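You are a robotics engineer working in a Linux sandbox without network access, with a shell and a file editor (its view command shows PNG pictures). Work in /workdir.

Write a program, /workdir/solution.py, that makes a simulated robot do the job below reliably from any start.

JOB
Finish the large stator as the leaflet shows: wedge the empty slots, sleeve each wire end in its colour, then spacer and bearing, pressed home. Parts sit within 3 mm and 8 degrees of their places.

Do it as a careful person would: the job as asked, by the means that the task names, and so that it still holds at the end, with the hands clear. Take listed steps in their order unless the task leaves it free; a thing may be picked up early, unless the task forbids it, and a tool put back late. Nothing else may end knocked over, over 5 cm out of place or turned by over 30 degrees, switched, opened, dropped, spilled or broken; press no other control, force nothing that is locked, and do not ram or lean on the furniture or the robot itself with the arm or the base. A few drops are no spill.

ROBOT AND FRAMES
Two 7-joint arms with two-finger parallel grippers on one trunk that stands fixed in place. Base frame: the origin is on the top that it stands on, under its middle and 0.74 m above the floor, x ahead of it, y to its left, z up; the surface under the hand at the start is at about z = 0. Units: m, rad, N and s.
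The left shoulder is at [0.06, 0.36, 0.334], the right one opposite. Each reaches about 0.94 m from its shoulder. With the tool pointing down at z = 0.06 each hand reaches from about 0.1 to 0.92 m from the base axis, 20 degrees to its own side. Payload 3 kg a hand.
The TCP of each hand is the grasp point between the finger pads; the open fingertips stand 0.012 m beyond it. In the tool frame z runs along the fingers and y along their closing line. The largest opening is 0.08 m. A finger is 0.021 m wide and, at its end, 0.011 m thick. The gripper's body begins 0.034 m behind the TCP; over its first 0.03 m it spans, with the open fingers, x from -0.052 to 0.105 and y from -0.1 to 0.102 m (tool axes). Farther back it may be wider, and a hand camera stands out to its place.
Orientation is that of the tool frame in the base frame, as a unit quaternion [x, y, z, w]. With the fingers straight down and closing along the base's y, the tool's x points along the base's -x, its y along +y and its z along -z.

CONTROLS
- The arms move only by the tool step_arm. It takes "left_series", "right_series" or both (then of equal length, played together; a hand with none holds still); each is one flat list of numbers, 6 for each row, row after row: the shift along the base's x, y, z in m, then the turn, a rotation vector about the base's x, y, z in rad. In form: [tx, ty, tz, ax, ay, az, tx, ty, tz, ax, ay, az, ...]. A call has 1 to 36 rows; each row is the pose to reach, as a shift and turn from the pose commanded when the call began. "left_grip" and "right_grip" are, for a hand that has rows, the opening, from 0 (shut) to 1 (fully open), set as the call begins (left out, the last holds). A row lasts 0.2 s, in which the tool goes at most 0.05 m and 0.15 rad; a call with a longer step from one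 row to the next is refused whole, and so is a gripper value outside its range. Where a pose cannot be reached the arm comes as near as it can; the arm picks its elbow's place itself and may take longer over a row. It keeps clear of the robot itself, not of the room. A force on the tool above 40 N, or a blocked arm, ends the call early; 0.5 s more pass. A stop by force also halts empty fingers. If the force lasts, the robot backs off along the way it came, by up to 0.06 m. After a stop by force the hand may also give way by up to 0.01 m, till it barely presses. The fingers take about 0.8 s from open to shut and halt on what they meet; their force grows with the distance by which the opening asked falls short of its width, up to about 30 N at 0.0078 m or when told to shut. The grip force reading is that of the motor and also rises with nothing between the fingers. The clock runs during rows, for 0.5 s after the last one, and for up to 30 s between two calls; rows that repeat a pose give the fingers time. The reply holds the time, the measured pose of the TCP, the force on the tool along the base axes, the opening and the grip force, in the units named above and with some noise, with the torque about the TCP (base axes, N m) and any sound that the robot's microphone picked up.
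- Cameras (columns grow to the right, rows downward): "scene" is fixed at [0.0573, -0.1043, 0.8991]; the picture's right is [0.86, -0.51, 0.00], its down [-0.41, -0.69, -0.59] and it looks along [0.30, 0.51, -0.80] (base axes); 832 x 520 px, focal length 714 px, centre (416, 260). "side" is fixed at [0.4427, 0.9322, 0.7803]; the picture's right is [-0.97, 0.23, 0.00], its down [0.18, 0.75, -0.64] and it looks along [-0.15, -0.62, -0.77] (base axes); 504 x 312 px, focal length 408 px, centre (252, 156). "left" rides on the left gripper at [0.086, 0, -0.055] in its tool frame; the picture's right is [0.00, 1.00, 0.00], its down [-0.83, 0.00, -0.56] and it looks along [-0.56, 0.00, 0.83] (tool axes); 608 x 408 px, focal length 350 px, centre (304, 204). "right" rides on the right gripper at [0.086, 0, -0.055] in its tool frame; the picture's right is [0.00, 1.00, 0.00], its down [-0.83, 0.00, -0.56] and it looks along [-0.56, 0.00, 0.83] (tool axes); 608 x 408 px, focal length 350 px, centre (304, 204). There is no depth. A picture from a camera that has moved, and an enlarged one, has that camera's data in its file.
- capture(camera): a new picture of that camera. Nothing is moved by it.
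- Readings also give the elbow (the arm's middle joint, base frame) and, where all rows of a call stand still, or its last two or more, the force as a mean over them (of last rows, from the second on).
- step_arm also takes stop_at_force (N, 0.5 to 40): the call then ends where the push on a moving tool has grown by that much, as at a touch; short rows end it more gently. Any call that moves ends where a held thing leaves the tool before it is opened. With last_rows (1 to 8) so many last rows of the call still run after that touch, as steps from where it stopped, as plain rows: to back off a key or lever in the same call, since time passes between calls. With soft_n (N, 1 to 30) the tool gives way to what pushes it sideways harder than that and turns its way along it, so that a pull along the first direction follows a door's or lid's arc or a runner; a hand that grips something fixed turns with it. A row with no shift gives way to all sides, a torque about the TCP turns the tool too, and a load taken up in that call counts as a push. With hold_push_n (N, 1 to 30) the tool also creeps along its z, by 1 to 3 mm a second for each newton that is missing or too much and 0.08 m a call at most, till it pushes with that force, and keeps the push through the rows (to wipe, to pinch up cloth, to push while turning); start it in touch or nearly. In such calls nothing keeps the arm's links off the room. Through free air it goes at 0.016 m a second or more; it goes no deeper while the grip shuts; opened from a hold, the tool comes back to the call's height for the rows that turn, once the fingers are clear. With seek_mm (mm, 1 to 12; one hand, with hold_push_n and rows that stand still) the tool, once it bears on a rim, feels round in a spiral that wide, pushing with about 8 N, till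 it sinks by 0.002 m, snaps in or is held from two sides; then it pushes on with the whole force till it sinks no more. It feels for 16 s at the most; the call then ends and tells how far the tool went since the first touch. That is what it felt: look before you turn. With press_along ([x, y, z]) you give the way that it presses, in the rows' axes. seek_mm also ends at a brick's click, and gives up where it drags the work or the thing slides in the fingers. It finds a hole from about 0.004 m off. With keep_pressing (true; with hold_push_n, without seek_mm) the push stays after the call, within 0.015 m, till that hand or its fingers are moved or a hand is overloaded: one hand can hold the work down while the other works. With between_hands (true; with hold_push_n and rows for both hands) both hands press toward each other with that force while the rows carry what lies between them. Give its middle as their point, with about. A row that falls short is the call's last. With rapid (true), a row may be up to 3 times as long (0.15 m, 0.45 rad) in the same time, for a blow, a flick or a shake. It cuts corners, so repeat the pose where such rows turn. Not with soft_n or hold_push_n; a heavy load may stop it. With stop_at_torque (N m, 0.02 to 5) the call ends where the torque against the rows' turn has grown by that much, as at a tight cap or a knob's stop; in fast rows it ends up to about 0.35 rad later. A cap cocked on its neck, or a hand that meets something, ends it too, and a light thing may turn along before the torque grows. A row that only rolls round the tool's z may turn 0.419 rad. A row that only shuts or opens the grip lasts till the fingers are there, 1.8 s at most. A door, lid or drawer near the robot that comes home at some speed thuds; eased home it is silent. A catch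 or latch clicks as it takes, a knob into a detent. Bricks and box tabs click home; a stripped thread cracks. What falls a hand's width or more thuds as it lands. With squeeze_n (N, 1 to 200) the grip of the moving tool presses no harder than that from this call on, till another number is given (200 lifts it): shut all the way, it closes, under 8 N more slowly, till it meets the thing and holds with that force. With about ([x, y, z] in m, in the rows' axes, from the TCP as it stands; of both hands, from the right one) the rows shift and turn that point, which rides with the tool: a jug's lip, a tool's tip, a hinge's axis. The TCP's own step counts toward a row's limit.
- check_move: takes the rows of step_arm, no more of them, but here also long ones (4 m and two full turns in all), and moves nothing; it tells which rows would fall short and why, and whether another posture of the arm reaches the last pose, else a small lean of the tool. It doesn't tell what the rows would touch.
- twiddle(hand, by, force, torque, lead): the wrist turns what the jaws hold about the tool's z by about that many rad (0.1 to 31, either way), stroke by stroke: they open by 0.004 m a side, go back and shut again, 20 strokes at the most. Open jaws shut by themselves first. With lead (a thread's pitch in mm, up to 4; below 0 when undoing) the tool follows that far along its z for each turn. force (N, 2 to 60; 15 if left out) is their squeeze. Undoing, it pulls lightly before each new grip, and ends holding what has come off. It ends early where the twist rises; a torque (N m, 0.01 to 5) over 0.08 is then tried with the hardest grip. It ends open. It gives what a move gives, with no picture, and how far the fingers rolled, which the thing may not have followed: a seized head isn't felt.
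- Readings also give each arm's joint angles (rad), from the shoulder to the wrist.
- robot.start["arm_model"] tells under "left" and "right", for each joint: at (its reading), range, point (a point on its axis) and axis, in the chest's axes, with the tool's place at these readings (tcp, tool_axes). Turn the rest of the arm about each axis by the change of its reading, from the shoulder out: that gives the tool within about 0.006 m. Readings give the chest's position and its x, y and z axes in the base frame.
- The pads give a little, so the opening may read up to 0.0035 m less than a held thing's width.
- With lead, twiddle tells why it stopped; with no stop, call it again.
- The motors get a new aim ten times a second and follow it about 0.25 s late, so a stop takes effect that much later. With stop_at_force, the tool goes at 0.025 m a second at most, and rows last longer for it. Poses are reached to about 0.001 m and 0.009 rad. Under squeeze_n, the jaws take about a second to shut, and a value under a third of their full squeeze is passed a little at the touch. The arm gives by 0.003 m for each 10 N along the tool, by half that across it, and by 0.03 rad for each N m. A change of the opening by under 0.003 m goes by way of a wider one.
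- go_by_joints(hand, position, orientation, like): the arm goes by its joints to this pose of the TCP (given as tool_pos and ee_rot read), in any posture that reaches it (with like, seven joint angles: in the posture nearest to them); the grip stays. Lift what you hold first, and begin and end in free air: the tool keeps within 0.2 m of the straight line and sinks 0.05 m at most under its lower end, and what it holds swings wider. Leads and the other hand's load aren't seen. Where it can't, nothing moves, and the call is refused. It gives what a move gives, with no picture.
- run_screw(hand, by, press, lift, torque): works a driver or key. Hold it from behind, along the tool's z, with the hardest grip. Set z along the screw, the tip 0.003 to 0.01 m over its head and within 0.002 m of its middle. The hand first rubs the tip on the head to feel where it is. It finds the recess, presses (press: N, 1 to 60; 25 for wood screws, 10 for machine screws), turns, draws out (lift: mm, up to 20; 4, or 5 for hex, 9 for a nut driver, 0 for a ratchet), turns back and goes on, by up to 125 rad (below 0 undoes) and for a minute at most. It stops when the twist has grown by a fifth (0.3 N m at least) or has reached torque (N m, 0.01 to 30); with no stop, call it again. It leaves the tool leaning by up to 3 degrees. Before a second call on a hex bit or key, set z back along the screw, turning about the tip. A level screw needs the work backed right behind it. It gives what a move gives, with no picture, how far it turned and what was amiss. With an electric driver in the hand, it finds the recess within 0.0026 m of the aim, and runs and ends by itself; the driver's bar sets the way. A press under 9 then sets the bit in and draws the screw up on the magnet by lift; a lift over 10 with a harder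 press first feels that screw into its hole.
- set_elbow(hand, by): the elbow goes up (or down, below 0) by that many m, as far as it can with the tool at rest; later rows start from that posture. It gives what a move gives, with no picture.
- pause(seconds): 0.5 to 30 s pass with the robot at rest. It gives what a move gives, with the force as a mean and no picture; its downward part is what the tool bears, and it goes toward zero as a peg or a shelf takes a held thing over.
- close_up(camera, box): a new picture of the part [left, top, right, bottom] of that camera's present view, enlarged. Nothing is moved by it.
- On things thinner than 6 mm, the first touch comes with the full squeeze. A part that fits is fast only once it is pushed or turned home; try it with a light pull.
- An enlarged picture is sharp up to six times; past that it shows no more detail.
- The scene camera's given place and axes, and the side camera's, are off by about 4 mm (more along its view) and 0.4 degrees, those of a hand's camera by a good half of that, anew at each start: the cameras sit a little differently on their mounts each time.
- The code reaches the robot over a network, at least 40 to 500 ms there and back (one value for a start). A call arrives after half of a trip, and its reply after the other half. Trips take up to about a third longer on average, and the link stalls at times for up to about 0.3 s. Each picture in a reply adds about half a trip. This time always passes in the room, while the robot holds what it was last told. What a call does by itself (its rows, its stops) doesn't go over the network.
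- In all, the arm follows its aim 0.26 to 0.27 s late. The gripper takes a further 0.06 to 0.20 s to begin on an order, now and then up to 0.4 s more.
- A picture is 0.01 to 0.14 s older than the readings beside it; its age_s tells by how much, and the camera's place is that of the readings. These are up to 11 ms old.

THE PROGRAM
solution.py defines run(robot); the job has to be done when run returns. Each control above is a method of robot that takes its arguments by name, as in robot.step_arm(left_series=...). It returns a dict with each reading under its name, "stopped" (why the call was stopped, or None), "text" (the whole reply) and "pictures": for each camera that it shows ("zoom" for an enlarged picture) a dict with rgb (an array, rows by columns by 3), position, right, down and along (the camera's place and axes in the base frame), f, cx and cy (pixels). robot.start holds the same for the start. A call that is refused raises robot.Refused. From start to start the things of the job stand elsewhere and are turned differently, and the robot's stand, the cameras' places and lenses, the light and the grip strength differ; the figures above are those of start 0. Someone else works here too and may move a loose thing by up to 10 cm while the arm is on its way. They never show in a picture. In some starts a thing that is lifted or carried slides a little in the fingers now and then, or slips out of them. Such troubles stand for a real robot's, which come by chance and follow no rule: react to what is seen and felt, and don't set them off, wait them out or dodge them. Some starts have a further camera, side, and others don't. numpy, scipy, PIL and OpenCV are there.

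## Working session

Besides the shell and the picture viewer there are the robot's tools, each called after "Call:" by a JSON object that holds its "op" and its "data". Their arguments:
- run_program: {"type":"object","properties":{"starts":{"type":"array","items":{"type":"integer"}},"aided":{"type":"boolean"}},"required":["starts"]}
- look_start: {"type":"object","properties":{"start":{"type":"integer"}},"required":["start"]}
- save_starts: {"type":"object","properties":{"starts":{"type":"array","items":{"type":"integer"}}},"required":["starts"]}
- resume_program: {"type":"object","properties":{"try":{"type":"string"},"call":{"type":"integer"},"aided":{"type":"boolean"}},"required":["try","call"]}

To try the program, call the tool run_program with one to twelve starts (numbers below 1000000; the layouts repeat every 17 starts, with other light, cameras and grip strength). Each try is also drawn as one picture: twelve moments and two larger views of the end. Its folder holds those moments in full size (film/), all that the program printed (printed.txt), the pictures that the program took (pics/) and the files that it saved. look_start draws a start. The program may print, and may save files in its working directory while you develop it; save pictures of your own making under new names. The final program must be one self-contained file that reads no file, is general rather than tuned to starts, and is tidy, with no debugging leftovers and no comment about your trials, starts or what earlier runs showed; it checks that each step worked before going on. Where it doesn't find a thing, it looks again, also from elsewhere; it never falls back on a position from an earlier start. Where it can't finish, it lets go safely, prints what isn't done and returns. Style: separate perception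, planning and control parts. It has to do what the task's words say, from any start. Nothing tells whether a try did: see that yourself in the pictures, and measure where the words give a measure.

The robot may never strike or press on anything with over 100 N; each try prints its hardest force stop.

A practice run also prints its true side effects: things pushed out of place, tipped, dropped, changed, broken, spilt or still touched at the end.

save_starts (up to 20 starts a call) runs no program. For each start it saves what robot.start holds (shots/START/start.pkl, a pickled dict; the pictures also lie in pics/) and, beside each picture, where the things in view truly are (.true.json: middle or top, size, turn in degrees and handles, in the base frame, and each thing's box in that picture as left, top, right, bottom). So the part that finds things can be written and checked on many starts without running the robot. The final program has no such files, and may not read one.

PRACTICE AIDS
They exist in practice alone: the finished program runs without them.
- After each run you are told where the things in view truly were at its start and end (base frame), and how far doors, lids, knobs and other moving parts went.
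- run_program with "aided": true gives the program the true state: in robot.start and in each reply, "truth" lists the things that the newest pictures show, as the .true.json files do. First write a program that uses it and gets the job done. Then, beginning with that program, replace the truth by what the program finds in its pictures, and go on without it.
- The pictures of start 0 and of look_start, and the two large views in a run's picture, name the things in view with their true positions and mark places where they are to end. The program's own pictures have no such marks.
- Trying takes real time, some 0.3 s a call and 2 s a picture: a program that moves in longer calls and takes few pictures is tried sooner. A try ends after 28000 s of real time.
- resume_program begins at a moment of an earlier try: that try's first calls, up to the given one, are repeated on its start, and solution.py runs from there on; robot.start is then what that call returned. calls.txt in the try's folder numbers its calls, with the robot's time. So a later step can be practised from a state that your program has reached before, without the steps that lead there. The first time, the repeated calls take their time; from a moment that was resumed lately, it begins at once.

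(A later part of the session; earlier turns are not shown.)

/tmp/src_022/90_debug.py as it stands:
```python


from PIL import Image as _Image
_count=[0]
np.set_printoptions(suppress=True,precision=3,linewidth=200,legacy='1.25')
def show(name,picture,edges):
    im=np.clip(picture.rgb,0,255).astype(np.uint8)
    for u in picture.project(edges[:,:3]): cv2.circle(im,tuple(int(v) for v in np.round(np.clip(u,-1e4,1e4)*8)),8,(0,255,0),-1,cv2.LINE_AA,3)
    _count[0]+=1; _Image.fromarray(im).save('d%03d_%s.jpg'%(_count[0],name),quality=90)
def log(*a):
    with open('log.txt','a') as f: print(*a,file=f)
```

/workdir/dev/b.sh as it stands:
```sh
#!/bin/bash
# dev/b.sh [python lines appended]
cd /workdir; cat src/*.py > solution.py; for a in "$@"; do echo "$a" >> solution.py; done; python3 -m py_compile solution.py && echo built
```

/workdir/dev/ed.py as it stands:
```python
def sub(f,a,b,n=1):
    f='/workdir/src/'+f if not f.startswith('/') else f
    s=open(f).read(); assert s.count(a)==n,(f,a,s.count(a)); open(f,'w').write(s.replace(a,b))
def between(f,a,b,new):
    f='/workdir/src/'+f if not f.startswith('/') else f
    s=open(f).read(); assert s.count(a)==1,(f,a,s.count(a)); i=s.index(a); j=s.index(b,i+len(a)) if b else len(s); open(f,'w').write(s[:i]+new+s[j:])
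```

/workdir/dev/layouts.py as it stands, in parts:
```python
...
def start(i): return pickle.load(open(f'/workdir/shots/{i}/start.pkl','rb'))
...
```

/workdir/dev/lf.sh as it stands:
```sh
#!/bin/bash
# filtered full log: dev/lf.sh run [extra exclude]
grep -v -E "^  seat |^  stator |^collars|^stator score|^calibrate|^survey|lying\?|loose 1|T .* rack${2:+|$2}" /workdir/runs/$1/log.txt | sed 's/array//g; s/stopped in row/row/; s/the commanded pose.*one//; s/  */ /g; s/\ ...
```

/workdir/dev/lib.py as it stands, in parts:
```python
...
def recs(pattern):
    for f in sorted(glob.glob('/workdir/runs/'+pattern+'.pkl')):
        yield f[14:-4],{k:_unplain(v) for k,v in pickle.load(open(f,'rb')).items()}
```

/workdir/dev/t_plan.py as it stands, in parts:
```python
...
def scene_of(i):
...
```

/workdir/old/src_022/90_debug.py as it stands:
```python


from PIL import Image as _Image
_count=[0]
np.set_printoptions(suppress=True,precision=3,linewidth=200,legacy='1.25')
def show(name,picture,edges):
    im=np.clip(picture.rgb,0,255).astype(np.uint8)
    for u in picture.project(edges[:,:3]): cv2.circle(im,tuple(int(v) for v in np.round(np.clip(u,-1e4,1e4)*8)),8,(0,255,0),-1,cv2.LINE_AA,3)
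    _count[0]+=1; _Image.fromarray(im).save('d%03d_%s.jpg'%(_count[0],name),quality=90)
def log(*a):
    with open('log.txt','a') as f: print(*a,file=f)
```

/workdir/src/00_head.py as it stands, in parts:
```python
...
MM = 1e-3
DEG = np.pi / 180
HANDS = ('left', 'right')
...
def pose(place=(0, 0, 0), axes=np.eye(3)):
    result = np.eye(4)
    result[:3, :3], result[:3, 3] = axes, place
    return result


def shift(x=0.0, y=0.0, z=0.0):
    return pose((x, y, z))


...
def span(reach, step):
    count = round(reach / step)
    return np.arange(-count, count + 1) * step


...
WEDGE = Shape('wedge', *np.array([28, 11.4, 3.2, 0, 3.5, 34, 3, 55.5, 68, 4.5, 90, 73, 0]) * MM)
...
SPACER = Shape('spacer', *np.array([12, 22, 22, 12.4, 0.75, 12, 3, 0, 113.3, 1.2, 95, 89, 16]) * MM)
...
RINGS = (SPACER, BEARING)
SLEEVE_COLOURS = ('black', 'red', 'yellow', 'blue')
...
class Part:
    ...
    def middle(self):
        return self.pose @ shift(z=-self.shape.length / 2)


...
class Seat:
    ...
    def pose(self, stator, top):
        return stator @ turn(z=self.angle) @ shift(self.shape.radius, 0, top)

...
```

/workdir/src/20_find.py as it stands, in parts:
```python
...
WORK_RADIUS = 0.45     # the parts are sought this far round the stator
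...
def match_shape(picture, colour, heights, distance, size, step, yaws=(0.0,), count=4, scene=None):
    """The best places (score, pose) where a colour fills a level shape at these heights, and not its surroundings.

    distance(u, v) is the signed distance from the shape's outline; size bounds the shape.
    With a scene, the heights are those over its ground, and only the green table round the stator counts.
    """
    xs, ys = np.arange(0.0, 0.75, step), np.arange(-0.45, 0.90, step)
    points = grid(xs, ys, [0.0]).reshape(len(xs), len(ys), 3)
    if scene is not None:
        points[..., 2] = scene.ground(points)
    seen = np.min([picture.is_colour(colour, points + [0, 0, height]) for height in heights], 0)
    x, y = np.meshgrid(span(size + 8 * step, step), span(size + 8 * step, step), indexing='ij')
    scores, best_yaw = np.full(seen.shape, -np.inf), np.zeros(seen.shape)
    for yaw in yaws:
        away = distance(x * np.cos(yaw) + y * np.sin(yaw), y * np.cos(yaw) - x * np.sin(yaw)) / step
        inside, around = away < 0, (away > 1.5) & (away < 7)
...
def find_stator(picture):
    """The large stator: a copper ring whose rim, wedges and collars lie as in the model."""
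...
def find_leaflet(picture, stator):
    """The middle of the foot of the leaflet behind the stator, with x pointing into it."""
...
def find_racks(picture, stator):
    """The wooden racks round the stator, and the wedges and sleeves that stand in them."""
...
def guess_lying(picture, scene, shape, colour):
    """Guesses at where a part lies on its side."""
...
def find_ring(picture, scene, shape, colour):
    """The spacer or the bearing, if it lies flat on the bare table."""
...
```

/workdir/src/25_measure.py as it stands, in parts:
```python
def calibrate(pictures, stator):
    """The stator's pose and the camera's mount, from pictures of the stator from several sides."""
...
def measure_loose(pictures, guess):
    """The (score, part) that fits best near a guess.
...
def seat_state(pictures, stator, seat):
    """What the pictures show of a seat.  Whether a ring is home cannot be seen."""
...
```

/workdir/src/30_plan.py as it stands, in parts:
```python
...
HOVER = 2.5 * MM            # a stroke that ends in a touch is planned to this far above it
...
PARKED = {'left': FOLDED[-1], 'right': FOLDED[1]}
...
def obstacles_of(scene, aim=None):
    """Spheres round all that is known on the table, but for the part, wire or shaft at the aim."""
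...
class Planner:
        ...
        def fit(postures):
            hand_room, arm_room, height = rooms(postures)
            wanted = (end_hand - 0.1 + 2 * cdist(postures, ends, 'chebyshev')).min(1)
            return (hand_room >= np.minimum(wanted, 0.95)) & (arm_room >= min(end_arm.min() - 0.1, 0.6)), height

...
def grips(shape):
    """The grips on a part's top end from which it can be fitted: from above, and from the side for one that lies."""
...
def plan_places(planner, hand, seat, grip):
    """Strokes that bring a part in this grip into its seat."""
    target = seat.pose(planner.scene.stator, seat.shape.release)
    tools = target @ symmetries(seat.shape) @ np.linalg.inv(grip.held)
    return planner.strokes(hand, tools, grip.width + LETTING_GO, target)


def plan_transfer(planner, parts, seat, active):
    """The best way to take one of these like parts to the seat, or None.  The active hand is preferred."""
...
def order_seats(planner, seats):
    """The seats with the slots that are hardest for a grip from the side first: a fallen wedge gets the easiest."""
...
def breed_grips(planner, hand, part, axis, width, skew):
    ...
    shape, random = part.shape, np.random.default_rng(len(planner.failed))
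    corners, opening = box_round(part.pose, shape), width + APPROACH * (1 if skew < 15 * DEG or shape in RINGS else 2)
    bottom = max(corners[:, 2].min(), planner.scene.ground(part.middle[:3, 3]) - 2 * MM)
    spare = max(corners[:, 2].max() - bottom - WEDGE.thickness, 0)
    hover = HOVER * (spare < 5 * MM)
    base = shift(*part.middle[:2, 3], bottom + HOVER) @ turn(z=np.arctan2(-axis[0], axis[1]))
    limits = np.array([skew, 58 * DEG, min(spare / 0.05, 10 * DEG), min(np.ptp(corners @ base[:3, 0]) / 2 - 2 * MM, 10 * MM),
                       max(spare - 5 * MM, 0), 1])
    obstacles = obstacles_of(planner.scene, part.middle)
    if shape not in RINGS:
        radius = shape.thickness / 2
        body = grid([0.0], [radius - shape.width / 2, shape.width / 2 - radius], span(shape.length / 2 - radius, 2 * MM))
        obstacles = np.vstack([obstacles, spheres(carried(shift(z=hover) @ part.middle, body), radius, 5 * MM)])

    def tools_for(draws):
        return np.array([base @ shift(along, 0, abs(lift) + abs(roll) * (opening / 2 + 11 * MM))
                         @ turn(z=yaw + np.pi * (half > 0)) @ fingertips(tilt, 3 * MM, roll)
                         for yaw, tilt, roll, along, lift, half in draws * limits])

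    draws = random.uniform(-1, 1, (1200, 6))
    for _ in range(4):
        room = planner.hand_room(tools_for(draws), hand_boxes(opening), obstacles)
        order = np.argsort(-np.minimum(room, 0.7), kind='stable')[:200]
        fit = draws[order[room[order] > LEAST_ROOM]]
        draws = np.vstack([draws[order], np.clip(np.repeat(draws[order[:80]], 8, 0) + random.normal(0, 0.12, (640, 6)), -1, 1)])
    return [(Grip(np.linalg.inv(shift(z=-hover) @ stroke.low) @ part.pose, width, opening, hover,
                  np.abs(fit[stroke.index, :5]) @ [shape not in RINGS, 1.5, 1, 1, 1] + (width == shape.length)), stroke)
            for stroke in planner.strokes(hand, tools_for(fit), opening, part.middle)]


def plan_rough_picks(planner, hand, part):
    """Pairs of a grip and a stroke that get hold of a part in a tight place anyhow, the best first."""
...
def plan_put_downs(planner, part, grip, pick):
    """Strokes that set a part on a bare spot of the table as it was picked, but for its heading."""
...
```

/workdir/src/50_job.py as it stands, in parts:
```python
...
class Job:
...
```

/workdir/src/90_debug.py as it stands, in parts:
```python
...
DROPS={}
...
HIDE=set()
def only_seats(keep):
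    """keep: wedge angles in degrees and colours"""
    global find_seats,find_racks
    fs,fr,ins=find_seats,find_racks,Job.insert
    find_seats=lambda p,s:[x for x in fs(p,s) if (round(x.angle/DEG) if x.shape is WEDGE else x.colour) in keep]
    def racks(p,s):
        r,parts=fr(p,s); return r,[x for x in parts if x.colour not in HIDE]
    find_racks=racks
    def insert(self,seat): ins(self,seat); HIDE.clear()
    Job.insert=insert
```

```bash
cd /workdir; dev/lf.sh 032_start17
```

```text
 wedge at 0 degrees left 0.39 tilt 0 0 w 11 t 45.2
 part white 0.86 1.0 [-1.11 -1.31 -0.] [-0.11 0.09 0.09]
 pick err [-0.25 0.37 0.2] False [0.1 -0.9 -0.3]
 part white 0.89 1.0 [0.07 0.26 -0.37] [-0.35 0.13 0.21]
 width 0.0101 [0.3 0.2 0.9]
 held0 [-0.01 -0. 0.67] [-0. 0.5 -0.]
FORCED DROP white [0.405 0.483 0.18]
 HEARD heard: thud t 86.6
 T slot wedge [0.417, 0.493, 0.002] 165.0 90
SETBACK wedge at 0 degrees forced t 87.9 tcp [0.405 0.483 0.18] w 0.0504
 guesses [(0.93, 'L', ([0.417, 0.494])), (0.49, 'L', ([0.293, 0.399])), (0.38, 'L', ([0.345, 0.449])), (0.35, 'L', ([0.405, 0.426]))]
 other posture [-0.14 -0.045 -0.267 2.515 0.105 1.009 0.222] [-0.379 -0.045 -0.026 2.515 0.116 1.009 0.215]
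 loose 3 white [0.95, 0.84] 1.0 [0.417 0.493 0.004] axis [0.71 0.7 -0.03] y [-0.7 0.71 -0.01]
 T slot wedge [0.417, 0.493, 0.002] 165.0 90
SETBACK wedge at 0 degrees neither hand can bring the part there t 161.3 tcp [0.418 0.489 0.179] w 0.0799
 guesses [(0.93, 'L', ([0.417, 0.494])), (0.48, 'L', ([0.294, 0.399])), (0.38, 'L', ([0.382, 0.444])), (0.38, 'L', ([0.345, 0.449]))]
 loose 3 white [0.94, 0.83] 1.0 [0.417 0.494 0.004] axis [0.72 0.7 -0.05] y [-0.7 0.71 -0.07]
 T slot wedge [0.417, 0.493, 0.002] 165.0 90
SETBACK wedge at 0 degrees neither hand can bring the part there t 273.4 tcp [0.419 0.489 0.18] w 0.0799
 guesses [(0.92, 'L', ([0.417, 0.494])), (0.5, 'L', ([0.293, 0.399])), (0.39, 'L', ([0.344, 0.449])), (0.36, 'L', ([0.368, 0.449]))]
 loose 3 white [0.96, 0.84] 1.0 [0.417 0.493 0.003] axis [0.72 0.7 -0.03] y [-0.7 0.72 -0.04]
 T slot wedge [0.417, 0.493, 0.002] 165.0 90
SETBACK wedge at 0 degrees neither hand can bring the part there t 381.3 tcp [0.418 0.488 0.18] w 0.0799
 guesses [(0.92, 'L', ([0.417, 0.494])), (0.52, 'L', ([0.293, 0.398])), (0.39, 'L', ([0.345, 0.449])), (0.35, 'L', ([0.382, 0.445]))]
 loose 3 white [0.96, 0.86] 1.0 [0.417 0.493 0.002] axis [0.72 0.69 -0.09] y [-0.7 0.71 -0.07]
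 T slot wedge [0.417, 0.493, 0.002] 165.0 90
 wedge at 270 degrees left 6.63 tilt 40 -50 w 11 side t 480.8
 part white 0.98 1.0 [0.04 -0.07 -0.01] [0. -0. 0.06]
 pick err [-0.52 0.09 6.75] True [0.2 0.3 -0.1]
SETBACK wedge at 270 degrees the fingers met something t 504.7 tcp [0.423 0.499 0.023] w 0.0217
 guesses [(0.93, 'L', ([0.417, 0.495])), (0.5, 'L', ([0.293, 0.399])), (0.39, 'L', ([0.344, 0.449])), (0.34, 'L', ([0.382, 0.445]))]
 loose 3 white [0.95, 0.85] 1.0 [0.417 0.493 0.003] axis [0.71 0.7 -0.03] y [-0.7 0.71 -0.02]
 T slot wedge [0.399, 0.58, 0.02] -110.0 10
 T slot wedge [0.417, 0.493, 0.002] 165.0 90
 wedge at 270 degrees left 6.32 tilt 40 -50 w 11 side t 580.0
 part white 0.95 1.0 [0.21 0.03 -0.] [0. -0. 0.19]
 pick err [-0.03 0.21 4.64] True [0.1 1. 1.5]
 part white 0.97 1.0 [0.09 0.16 -2.78] [0. 0. -0.15]
 width 0.0 [0.7 1.4 1.3]
SETBACK wedge at 270 degrees the grip missed t 610.5 tcp [0.423 0.5 0.023] w 0.0211
 guesses [(0.94, 'L', ([0.418, 0.494])), (0.46, 'L', ([0.294, 0.398])), (0.36, 'L', ([0.406, 0.425])), (0.35, 'L', ([0.345, 0.449]))]
 loose 3 white [0.94, 0.82] 1.0 [0.417 0.493 0.002] axis [0.72 0.69 -0.05] y [-0.69 0.71 -0.13]
 T slot wedge [0.399, 0.58, 0.02] -110.0 11
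 T slot wedge [0.417, 0.493, 0.002] 165.0 90
SETBACK wedge at 270 degrees neither hand can bring the part there t 686.9 tcp [0.419 0.488 0.18] w 0.08
 guesses [(0.93, 'L', ([0.417, 0.494])), (0.47, 'L', ([0.294, 0.398])), (0.4, 'L', ([0.344, 0.449])), (0.36, 'U', ([0.305, 0.413]))]
 other posture [-0.143 -0.047 -0.262 2.515 0.108 1.011 0.227] [-0.377 -0.044 -0.026 2.514 0.116 1.009 0.216]
 loose 3 white [0.96, 0.84] 1.0 [0.417 0.494 0.002] axis [0.71 0.7 -0.1] y [-0.7 0.72 0.03]
 T slot wedge [0.399, 0.58, 0.02] -110.0 11
 T slot wedge [0.417, 0.493, 0.002] 165.0 90
 wedge at 270 degrees left 9.15 tilt 40 -50 w 11 side t 794.5
 part white 0.98 1.0 [-0. -0.14 -0.01] [0. -0. 0.09]
 pick err [0.51 0.6 5.82] True [-0.5 0.2 0.7]
SETBACK wedge at 270 degrees the fingers met something t 821.6 tcp [0.424 0.5 0.022] w 0.0217
 guesses [(0.94, 'L', ([0.417, 0.495])), (0.44, 'L', ([0.294, 0.399])), (0.37, 'L', ([0.344, 0.45])), (0.36, 'L', ([0.382, 0.445]))]
 loose 3 white [0.96, 0.84] 1.0 [0.417 0.494 0.004] axis [0.71 0.7 -0.03] y [-0.7 0.71 -0.02]
 T slot wedge [0.399, 0.58, 0.02] -110.0 11
 T slot wedge [0.417, 0.493, 0.002] 165.0 90
 wedge at 270 degrees left 7.12 tilt 35 -55 w 11 side t 902.7
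 part white 0.84 1.0 [-0.3 -0.51 -0.] [0. -0. 0.37]
 pick err [0.59 0.78 1.66] True [-0.5 0.3 1.7]
 part white 0.98 1.0 [0.42 0.27 -3.09] [-0. 0. -0.41]
 width 0.0001 [0.5 0.2 1.7]
SETBACK wedge at 270 degrees the grip missed t 934.9 tcp [0.422 0.499 0.02] w 0.021
END ['wedge at 0 degrees', 'wedge at 270 degrees', 'black sleeve', 'red sleeve'] t 948.2
```

```bash
cd /workdir; python3 - <<'EOF'
exec(open('/workdir/dev/ed.py').read())
sub('90_debug.py',"[x for x in parts if x.colour not in HIDE]","[replace(x,colour='hidden') if x.colour in HIDE else x for x in parts]")
EOF
ls -la --time-style=full-iso runs/032_start17/r*.pkl | awk '{print $7,$9}' | head -30; cat > /tmp/v.py <<'EOF'
exec(open('/workdir/dev/lib.py').read())
name,r=next(recs('032_start17/r*_loose'))
scene=r['scene']; s,part=measure_loose(r['pictures'],r['guess']); scene.parts.append(part)
pl=Planner(start(0),scene); pl.postures.update(left=np.array([0,-.7,0,2.5,0,1.2,0]),right=PARKED['right'])
print(len(scene.spots))
seat=[s for s in scene.seats if s.angle==0][0]
t=time.time(); print(plan_transfer(pl,[part],seat,'left'),time.time()-t)
for hand in HANDS:
    t=time.time(); P=plan_rough_picks(pl,hand,part); print(hand,len(P),time.time()-t)
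    if P:
        g,p=P[0]; print(g,p.cost,p.low)
        t=time.time(); puts=plan_put_downs(pl,part,g,p); print(len(puts),time.time()-t)
        for put in puts[:len(puts) // 2 + 1:len(puts) // 24 + 1]:
            moved = Part(part.shape, part.colour, shift(z=-HOVER) @ put.low @ g.held)
            t=time.time(); o=plan_transfer(pl,[moved],seat,hand); print(moved.middle[:3,3],moved.pose[:3,2],o and o.cost,round(time.time()-t,1))
for s in scene.seats:
  if s.shape is WEDGE:
    print(s,[(h[0],round(np.arcsin(g.held[0,2])/DEG),round(p[0].cost,1)) for h in HANDS for g in grips(WEDGE) if g.hover for p in [plan_places(pl,h,s,g)] if p])
EOF
python3 /tmp/v.py
```

```text
18:14:48.617555711 runs/032_start17/r002_calib.pkl
18:14:58.809556062 runs/032_start17/r006_survey.pkl
18:16:54.661560055 runs/032_start17/r010_calib.pkl
18:16:57.413560149 runs/032_start17/r014_survey.pkl
18:17:47.653561881 runs/032_start17/r015_loose.pkl
18:17:18.473560875 runs/032_start17/r015_search.pkl
18:19:58.405566387 runs/032_start17/r019_calib.pkl
18:20:02.089566514 runs/032_start17/r023_survey.pkl
18:20:53.781568296 runs/032_start17/r024_loose.pkl
18:20:24.461567285 runs/032_start17/r024_search.pkl
18:23:10.657573013 runs/032_start17/r028_calib.pkl
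18:23:14.017573129 runs/032_start17/r032_survey.pkl
18:24:02.161574788 runs/032_start17/r033_loose.pkl
18:23:34.329573829 runs/032_start17/r033_search.pkl
18:26:15.921579398 runs/032_start17/r037_calib.pkl
18:26:18.097579473 runs/032_start17/r041_survey.pkl
18:27:06.449581139 runs/032_start17/r042_loose.pkl
18:26:38.209580166 runs/032_start17/r042_search.pkl
18:28:43.789584494 runs/032_start17/r047_calib.pkl
18:28:46.301584581 runs/032_start17/r051_survey.pkl
18:29:41.101586469 runs/032_start17/r052_loose.pkl
18:29:05.773585252 runs/032_start17/r052_search.pkl
18:31:44.841590734 runs/032_start17/r058_calib.pkl
18:31:47.065590811 runs/032_start17/r062_survey.pkl
18:32:36.333592509 runs/032_start17/r063_loose.pkl
18:32:07.717591522 runs/032_start17/r063_search.pkl
18:34:35.465596614 runs/032_start17/r067_calib.pkl
18:34:39.861596766 runs/032_start17/r071_survey.pkl
18:35:46.477599062 runs/032_start17/r072_loose.pkl
18:35:08.985597770 runs/032_start17/r072_search.pkl
  loose 3 white [0.95, 0.84] 1.0 [0.417 0.493 0.004] axis [ 0.71  0.7  -0.03] y [-0.7   0.71 -0.01]
40
None 0.7462925910949707
left 400 5.1343607902526855
Grip(held=array([[-0.621, -0.005, -0.784, -0.013],
       [ 0.   ,  1.   , -0.007, -0.   ],
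       [ 0.784, -0.004, -0.621,  0.008],
       [ 0.   ,  0.   ,  0.   ,  1.   ]]), width=0.0114, opening=0.021400000000000002, hover=0.0025, cost=2.163434357717596) 0.12636956855458958 [[-0.556 -0.705 -0.44   0.423]
 [-0.553  0.71  -0.437  0.499]
 [ 0.621 -0.    -0.784  0.02 ]
 [ 0.     0.     0.     1.   ]]
180 0.9256303310394287
[0.26  0.17  0.002] [ 0.7   -0.714 -0.   ] None 1.0
[0.31  0.62  0.002] [ 0.714  0.7   -0.   ] None 0.8
[0.16  0.57  0.002] [ 0.714  0.7   -0.   ] None 0.9
[0.31  0.62  0.002] [ 0.968  0.249 -0.   ] None 0.8
[0.26  0.62  0.002] [ 0.968  0.249 -0.   ] None 0.9
[0.21  0.12  0.002] [ 0.963 -0.268 -0.   ] None 1.5
[0.31  0.12  0.002] [-0.268 -0.963 -0.   ] None 1.1
[0.31  0.17  0.002] [-0.268 -0.963 -0.   ] None 1.2
[0.31  0.12  0.002] [ 0.249 -0.968  0.   ] None 1.0
[0.31  0.57  0.002] [-0.7    0.714 -0.   ] None 1.3
[0.36  0.12  0.002] [-0.968 -0.249 -0.   ] None 1.0
[0.31  0.22  0.002] [-0.268 -0.963 -0.   ] None 1.0
right 0 8.829619646072388
wedge at 0 degrees []
wedge at 270 degrees [('l', -45, 1.4), ('l', -50, 1.6), ('l', -55, 2.3), ('l', -60, 2.8), ('l', 60, 1.9), ('l', 65, 2.6), ('r', -45, 0.6), ('r', -50, 0.8), ('r', -55, 1.7), ('r', -60, 2.7), ('r', 60, 3.3), ('r', 65, 4.1)]
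```

```bash
cd /workdir; for r in 028_start3 029_start17 029_start24 026_start23 026_start26 026_start25; do echo $r $(ls -la --time-style=full-iso runs/$r/d*.jpg | awk '{print substr($7,1,8)}' | sed -n '1p;$p') $(tail -1 runs/$r/calls.txt); done; nproc; uptime; awk '{split($2,a," "); d=$2-p; p=$2; t[$4]+=d; n[$4]++} END{for(k in t) print k,n[k],t[k]}' runs/032_start17/calls.txt; sed -n 1,75p runs/032_start17/calls.txt | awk '{printf "%s:%s ", $2, substr($4,1,5)}'
```

```text
028_start3 16:23:23 16:46:53 661 1726.6 s go_by_joints
029_start17 16:51:01 17:34:47 950 2254.9 s go_by_joints
029_start24 16:50:59 17:39:02 1116 2451.3 s go_by_joints
026_start23 14:03:16 14:15:23 288 519.6 s close_up
026_start26 14:03:30 14:13:28 243 461.8 s close_up
026_start25 14:03:11 14:08:16 126 242.7 s step_arm
2
 18:42:00 up  2:24,  0 users,  load average: 0.40, 0.30, 0.39
check_move 5 1.8
step_arm 110 222.3
capture 18 159.2
go_by_joints 82 510.7
close_up 128 54.2
2.0:step_ 3.4:step_ 5.5:step_ 6.8:step_ 9.3:go_by 11.1:go_by 13.1:go_by 14.4:step_ 14.7:close 15.3:close 15.8:close 16.3:close 24.9:go_by 26.2:step_ 26.6:close 32.5:go_by 33.8:step_ 34.1:close 38.8:go_by 40.1:step_ 40.4:close 44.0:go_by 45.2:step_ 45.6:close 63.8:step_ 65.7:go_by 66.0:check 71.1:step_ 71.4:close 74.2:step_ 77.0:step_ 77.4:close 79.4:step_ 81.3:step_ 83.3:step_ 84.9:go_by 86.6:step_ 87.9:step_ 88.2:captu 88.8:captu 92.1:go_by 93.7:step_ 94.1:close 94.6:close 95.1:close 95.7:close 106.7:go_by 108.0:step_ 108.3:close 114.3:go_by 115.6:step_ 115.9:close 120.7:go_by 121.9:step_ 122.3:close 125.8:go_by 127.1:step_ 127.4:close 138.7:go_by 139.9:step_ 140.3:close 140.8:close 141.4:close 141.9:close 155.2:go_by 156.4:step_ 156.8:close 160.1:go_by 161.3:step_ 161.7:close 167.3:captu 197.8:captu 201.2:go_by 202.4:step_ 202.8:close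 
```

```bash
cd /workdir
python3 - <<'EOF'
exec(open('/workdir/dev/ed.py').read())
sub('30_plan.py',"np.abs(fit[stroke.index, :5]) @ [shape not in RINGS, 1.5, 1, 1, 1] + (width == shape.length)), stroke)","np.abs(fit[stroke.index]) @ weights + (width == shape.length)), stroke)")
sub('30_plan.py',"    obstacles = obstacles_of(planner.scene, part.middle)\n    if shape not in RINGS:","    weights = [shape not in RINGS, 1.5, 1, 1, 1, 0] * (limits > 0.5 * MM)\n    obstacles = obstacles_of(planner.scene, part.middle)\n    if shape not in RINGS:")
sub('90_debug.py',"    global find_seats,find_racks\n    fs,fr,ins=find_seats,find_racks,Job.insert\n    find_seats=lambda p,s:[x for x in fs(p,s) if (round(x.angle/DEG) if x.shape is WEDGE else x.colour) in keep]\n",
"    global order_seats,find_racks\n    fs,fr,ins=order_seats,find_racks,Job.insert\n    order_seats=lambda p,s:[x for k,x in enumerate(fs(p,s)) if (k if x.shape is WEDGE else x.colour) in keep]\n")
EOF
cat > /tmp/v.py <<'EOF'
__name__='x'
exec(open('/workdir/dev/t_plan.py').read())
for i in (0,1,3,5,7):
    sc=scene_of(i); pl=Planner(start(i),sc); pl.postures.update(left=np.array([0,-.7,0,2.5,0,1.2,0]),right=PARKED['right'])
    t=time.time(); seats=order_seats(pl,sc.seats); print(i,'%.1fs'%(time.time()-t))
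    for s in seats[:8]:
        print('  ',s,round(s.angle/DEG),' '.join('%s%d:%.1f'%(h[0],round(np.arcsin(g.held[0,2])/DEG),p[0].cost) for h in HANDS for g in grips(s.shape) if g.hover for p in [plan_places(pl,h,s,g)] if p))
        s.state='home'
EOF
python3 /tmp/v.py & cat > /tmp/w.py <<'EOF'
exec(open('/workdir/dev/lib.py').read())
import resource
log=lambda *a:None
def m(tag,t): print(tag,'%.1fs'%(time.time()-t),resource.getrusage(resource.RUSAGE_SELF).ru_maxrss//1024,'MB')
name,r=next(recs('032_start17/r*_search')); p,scene=r['picture'],r['scene']; m('load',time.time())
t=time.time(); find_stator(p); m('stator',t)
t=time.time(); find_leaflet(p,scene.stator); m('leaflet',t)
t=time.time(); find_racks(p,scene.stator); m('racks',t)
t=time.time(); find_ring(p,scene,SPACER,'brass'); m('ring',t)
t=time.time(); guess_lying(p,scene,WEDGE,'white'); m('lying',t)
name,r=next(recs('032_start17/r*_calib')); t=time.time(); calibrate(r['pictures'],r['scene'].stator); m('calib',t)
t=time.time(); [seat_state(r['pictures'],scene.stator,s) for s in scene.seats]; m('seats',t)
EOF
python3 /tmp/w.py > /tmp/p1.txt; wait; cat /tmp/p1.txt; free -m
```

```text
0 15.6s
   wedge at 180 degrees 180 
   wedge at 0 degrees 0 
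   wedge at 270 degrees 270 l-45:1.4 l-50:1.6 l-55:2.3 l-60:2.8 l60:1.9 l65:2.6 r-45:0.6 r-50:0.8 r-55:1.7 r-60:2.7 r60:3.3 r65:4.1
   wedge at 90 degrees 90 l-45:0.3 l-50:2.0 l60:2.0 l65:2.6
   black sleeve 45 l-45:0.2 l-50:0.2 l-55:0.2 l-60:0.3 l60:0.1 l65:0.1 l70:0.2 r-45:1.9
   red sleeve 135 l-45:0.3 l-50:0.3 l-55:0.3 l-60:0.4 l60:0.1 l65:0.1 l70:0.2 r-45:3.0
   yellow sleeve 225 l-45:0.5 l-50:1.2 l-55:0.9 l-60:0.6 l60:0.2 l65:0.2 l70:0.2 r-45:0.3 r-50:0.5 r-55:0.6 r-60:0.7 r60:0.5 r65:0.6 r70:0.7
   blue sleeve 315 l-45:0.2 l-50:0.2 l-55:0.3 l-60:0.3 l60:0.1 l65:0.1 l70:0.2 r-45:0.3 r-50:0.3 r-55:0.4 r-60:0.4 r60:0.4 r65:0.4 r70:0.6
1 11.6s
   wedge at 180 degrees 180 
   wedge at 0 degrees 0 
   wedge at 270 degrees 270 l-45:1.9 l-50:1.9 l-55:2.7 l-60:3.1 l60:2.0 l65:2.6 r-45:0.4 r-50:0.7 r-55:1.7 r-60:2.9 r60:3.4 r65:4.1
   wedge at 90 degrees 90 l-45:0.3 l-50:0.5 l-55:1.3 l-60:2.0 l60:2.0 l65:2.7
   black sleeve 45 l-45:0.3 l-50:0.3 l-55:0.3 l-60:0.3 l60:0.2 l65:0.2 l70:0.2
   red sleeve 135 l-45:0.3 l-50:0.3 l-55:0.3 l-60:0.3 l60:0.1 l65:0.1 l70:0.2
   yellow sleeve 225 l-45:0.8 l-50:1.0 l-55:1.0 l-60:1.1 l60:0.1 l65:0.1 l70:0.2 r-45:0.4 r-50:0.4 r-55:0.5 r-60:0.5 r60:0.5 r65:0.5 r70:0.7
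   blue sleeve 315 l-45:0.6 l-50:0.9 l-55:0.7 l-60:1.4 l60:0.1 l65:0.1 l70:0.1 r-45:0.3 r-50:0.4 r-55:0.4 r-60:0.5 r60:0.5 r65:0.6 r70:0.8
3 12.6s
   wedge at 0 degrees 0 
   wedge at 180 degrees 180 l-50:4.6 l-60:5.9 l60:5.6 l65:6.0 r60:2.3 r65:4.7
   wedge at 90 degrees 90 l-45:3.7 l-50:3.4 l-55:3.7 l-60:5.3 l60:5.0 l65:6.4 r-45:0.7 r-50:1.8
   wedge at 270 degrees 270 l-45:0.4 l-50:0.6 l-55:1.4 l-60:2.2 l60:2.0 l65:2.6 r-45:1.2 r-50:1.5 r-55:2.4 r-60:3.2 r60:3.2 r65:3.8
   black sleeve 45 l-45:0.3 l-50:0.3 l-55:0.3 l-60:0.4 l60:0.2 l65:0.3 l70:0.3 r-45:0.3 r-50:0.3 r-55:0.3 r-60:1.5 r60:1.6 r65:4.6 r70:6.4
   red sleeve 135 l-45:1.7 l-50:1.5 l-55:1.4 l-60:1.3 l60:0.2 l65:0.4 l70:0.3 r-45:0.3 r-50:0.3 r-55:0.4 r-60:0.8 r60:0.6 r65:0.6 r70:0.7
   yellow sleeve 225 l-45:0.3 l-50:0.3 l-55:0.3 l-60:0.3 l60:0.2 l65:0.2 l70:0.2 r-45:0.4 r-50:0.5 r-55:0.6 r-60:0.6 r60:0.4 r65:0.5 r70:0.6
   blue sleeve 315 l-45:0.3 l-50:0.3 l-55:0.3 l-60:0.3 l60:0.2 l65:0.2 l70:0.2 r-45:0.3 r-50:0.2 r-55:0.3 r-60:0.3 r60:0.3 r65:0.6 r70:0.6
5 13.1s
   wedge at 0 degrees 0 
   wedge at 180 degrees 180 r60:2.2 r65:2.9
   wedge at 90 degrees 90 l-45:2.3 l60:2.5 l65:3.1
   wedge at 270 degrees 270 l-45:0.8 l-50:0.9 l-55:1.6 l-60:2.3 l60:2.0 l65:2.6 r-45:0.8 r-50:1.3 r-55:2.2 r-60:3.1 r60:3.1 r65:3.8
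   black sleeve 45 l-45:0.3 l-50:0.3 l-55:0.3 l-60:0.3 l60:0.2 l65:0.2 l70:0.2 r-45:0.3 r-50:0.3 r-55:1.2 r60:3.7 r65:3.7 r70:4.5
   red sleeve 135 l-45:0.4 l-50:0.4 l-55:0.4 l-60:0.4 l60:0.1 l65:0.1 l70:0.1 r-45:1.3 r-50:3.6 r-55:3.8 r-60:4.0 r60:0.5 r65:0.6 r70:0.7
   yellow sleeve 225 l-45:0.3 l-50:0.3 l-55:0.3 l-60:0.3 l60:0.2 l65:0.2 l70:0.2 r-45:0.3 r-50:0.4 r-55:0.5 r-60:0.5 r60:0.4 r65:0.5 r70:0.6
   blue sleeve 315 l-45:0.3 l-50:0.3 l-55:0.3 l-60:0.4 l60:0.2 l65:0.2 l70:0.2 r-45:0.3 r-50:0.3 r-55:0.3 r-60:0.8 r60:0.4 r65:0.7 r70:0.8
7 17.1s
   wedge at 90 degrees 90 
   wedge at 0 degrees 0 
   wedge at 180 degrees 180 r60:3.5 r65:3.1
   wedge at 270 degrees 270 l-45:0.5 l-50:0.7 l-55:1.4 l-60:2.1 l60:2.0 l65:2.6 r-45:1.1 r-50:1.5 r-55:2.5 r-60:3.3 r60:3.3 r65:3.9
   black sleeve 45 l-45:0.4 l-50:0.7 l-55:0.4 l-60:0.5 l60:0.3 l65:0.6 l70:1.0 r-45:1.4 r-50:4.8
   red sleeve 135 l-45:1.7 l-50:1.6 l-55:1.4 l-60:1.4 l60:0.6 l65:0.5 l70:0.4 r-45:0.5 r-50:1.8 r-55:3.9 r-60:4.0 r60:0.7 r65:0.8 r70:0.8
   yellow sleeve 225 l-45:0.3 l-50:0.3 l-55:0.3 l-60:0.3 l60:0.1 l65:0.2 l70:0.2 r-45:0.4 r-50:0.5 r-55:0.6 r-60:0.7 r60:0.6 r65:0.6 r70:0.7
   blue sleeve 315 l-45:0.3 l-50:0.3 l-55:0.3 l-60:0.3 l60:0.2 l65:0.2 l70:0.2 r-45:0.3 r-50:0.4 r-55:0.7 r-60:0.8 r60:0.9 r65:1.1 r70:1.3
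load 0.0s 111 MB
stator 1.2s 159 MB
leaflet 1.1s 159 MB
racks 1.8s 165 MB
ring 1.6s 300 MB
lying 2.9s 300 MB
calib 0.9s 300 MB
seats 1.6s 300 MB
               total        used        free      shared  buff/cache   available
Mem:            3987         345        3649          13         215        3641
Swap:              0           0           0
```

```bash
cd /workdir; python3 - <<'EOF'
exec(open('/workdir/dev/ed.py').read())
sub('20_find.py','''    xs, ys = np.arange(0.0, 0.75, step), np.arange(-0.45, 0.90, step)
''','''    xs = np.arange(0.0, 0.75, step)
    ys = np.arange(-0.45, 0.90, step) if scene is None else scene.stator[1, 3] + span(WORK_RADIUS, step)
''')
EOF
cat >> src/90_debug.py <<'EOF'
def stress():
    global run
    _run=run
    def run(robot):
        r=np.random.default_rng(int(robot.start['pictures']['scene']['rgb'].sum())%100000)
        c=str(r.choice(SLEEVE_COLOURS)); ring=str(r.choice(['brass','brass','steel']))
        DROPS.update({'white':1,c:1,ring:1}); only_seats({3,c,'brass',ring}); log('STRESS',DROPS)
        _run(robot)
EOF
dev/b.sh "stress()" "MOST_SETBACKS=7"; python3 /tmp/w.py
```

```text
built
load 0.0s 111 MB
stator 1.1s 159 MB
leaflet 0.8s 159 MB
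racks 1.4s 165 MB
ring 0.8s 247 MB
lying 1.5s 247 MB
calib 0.7s 247 MB
seats 1.3s 247 MB
```

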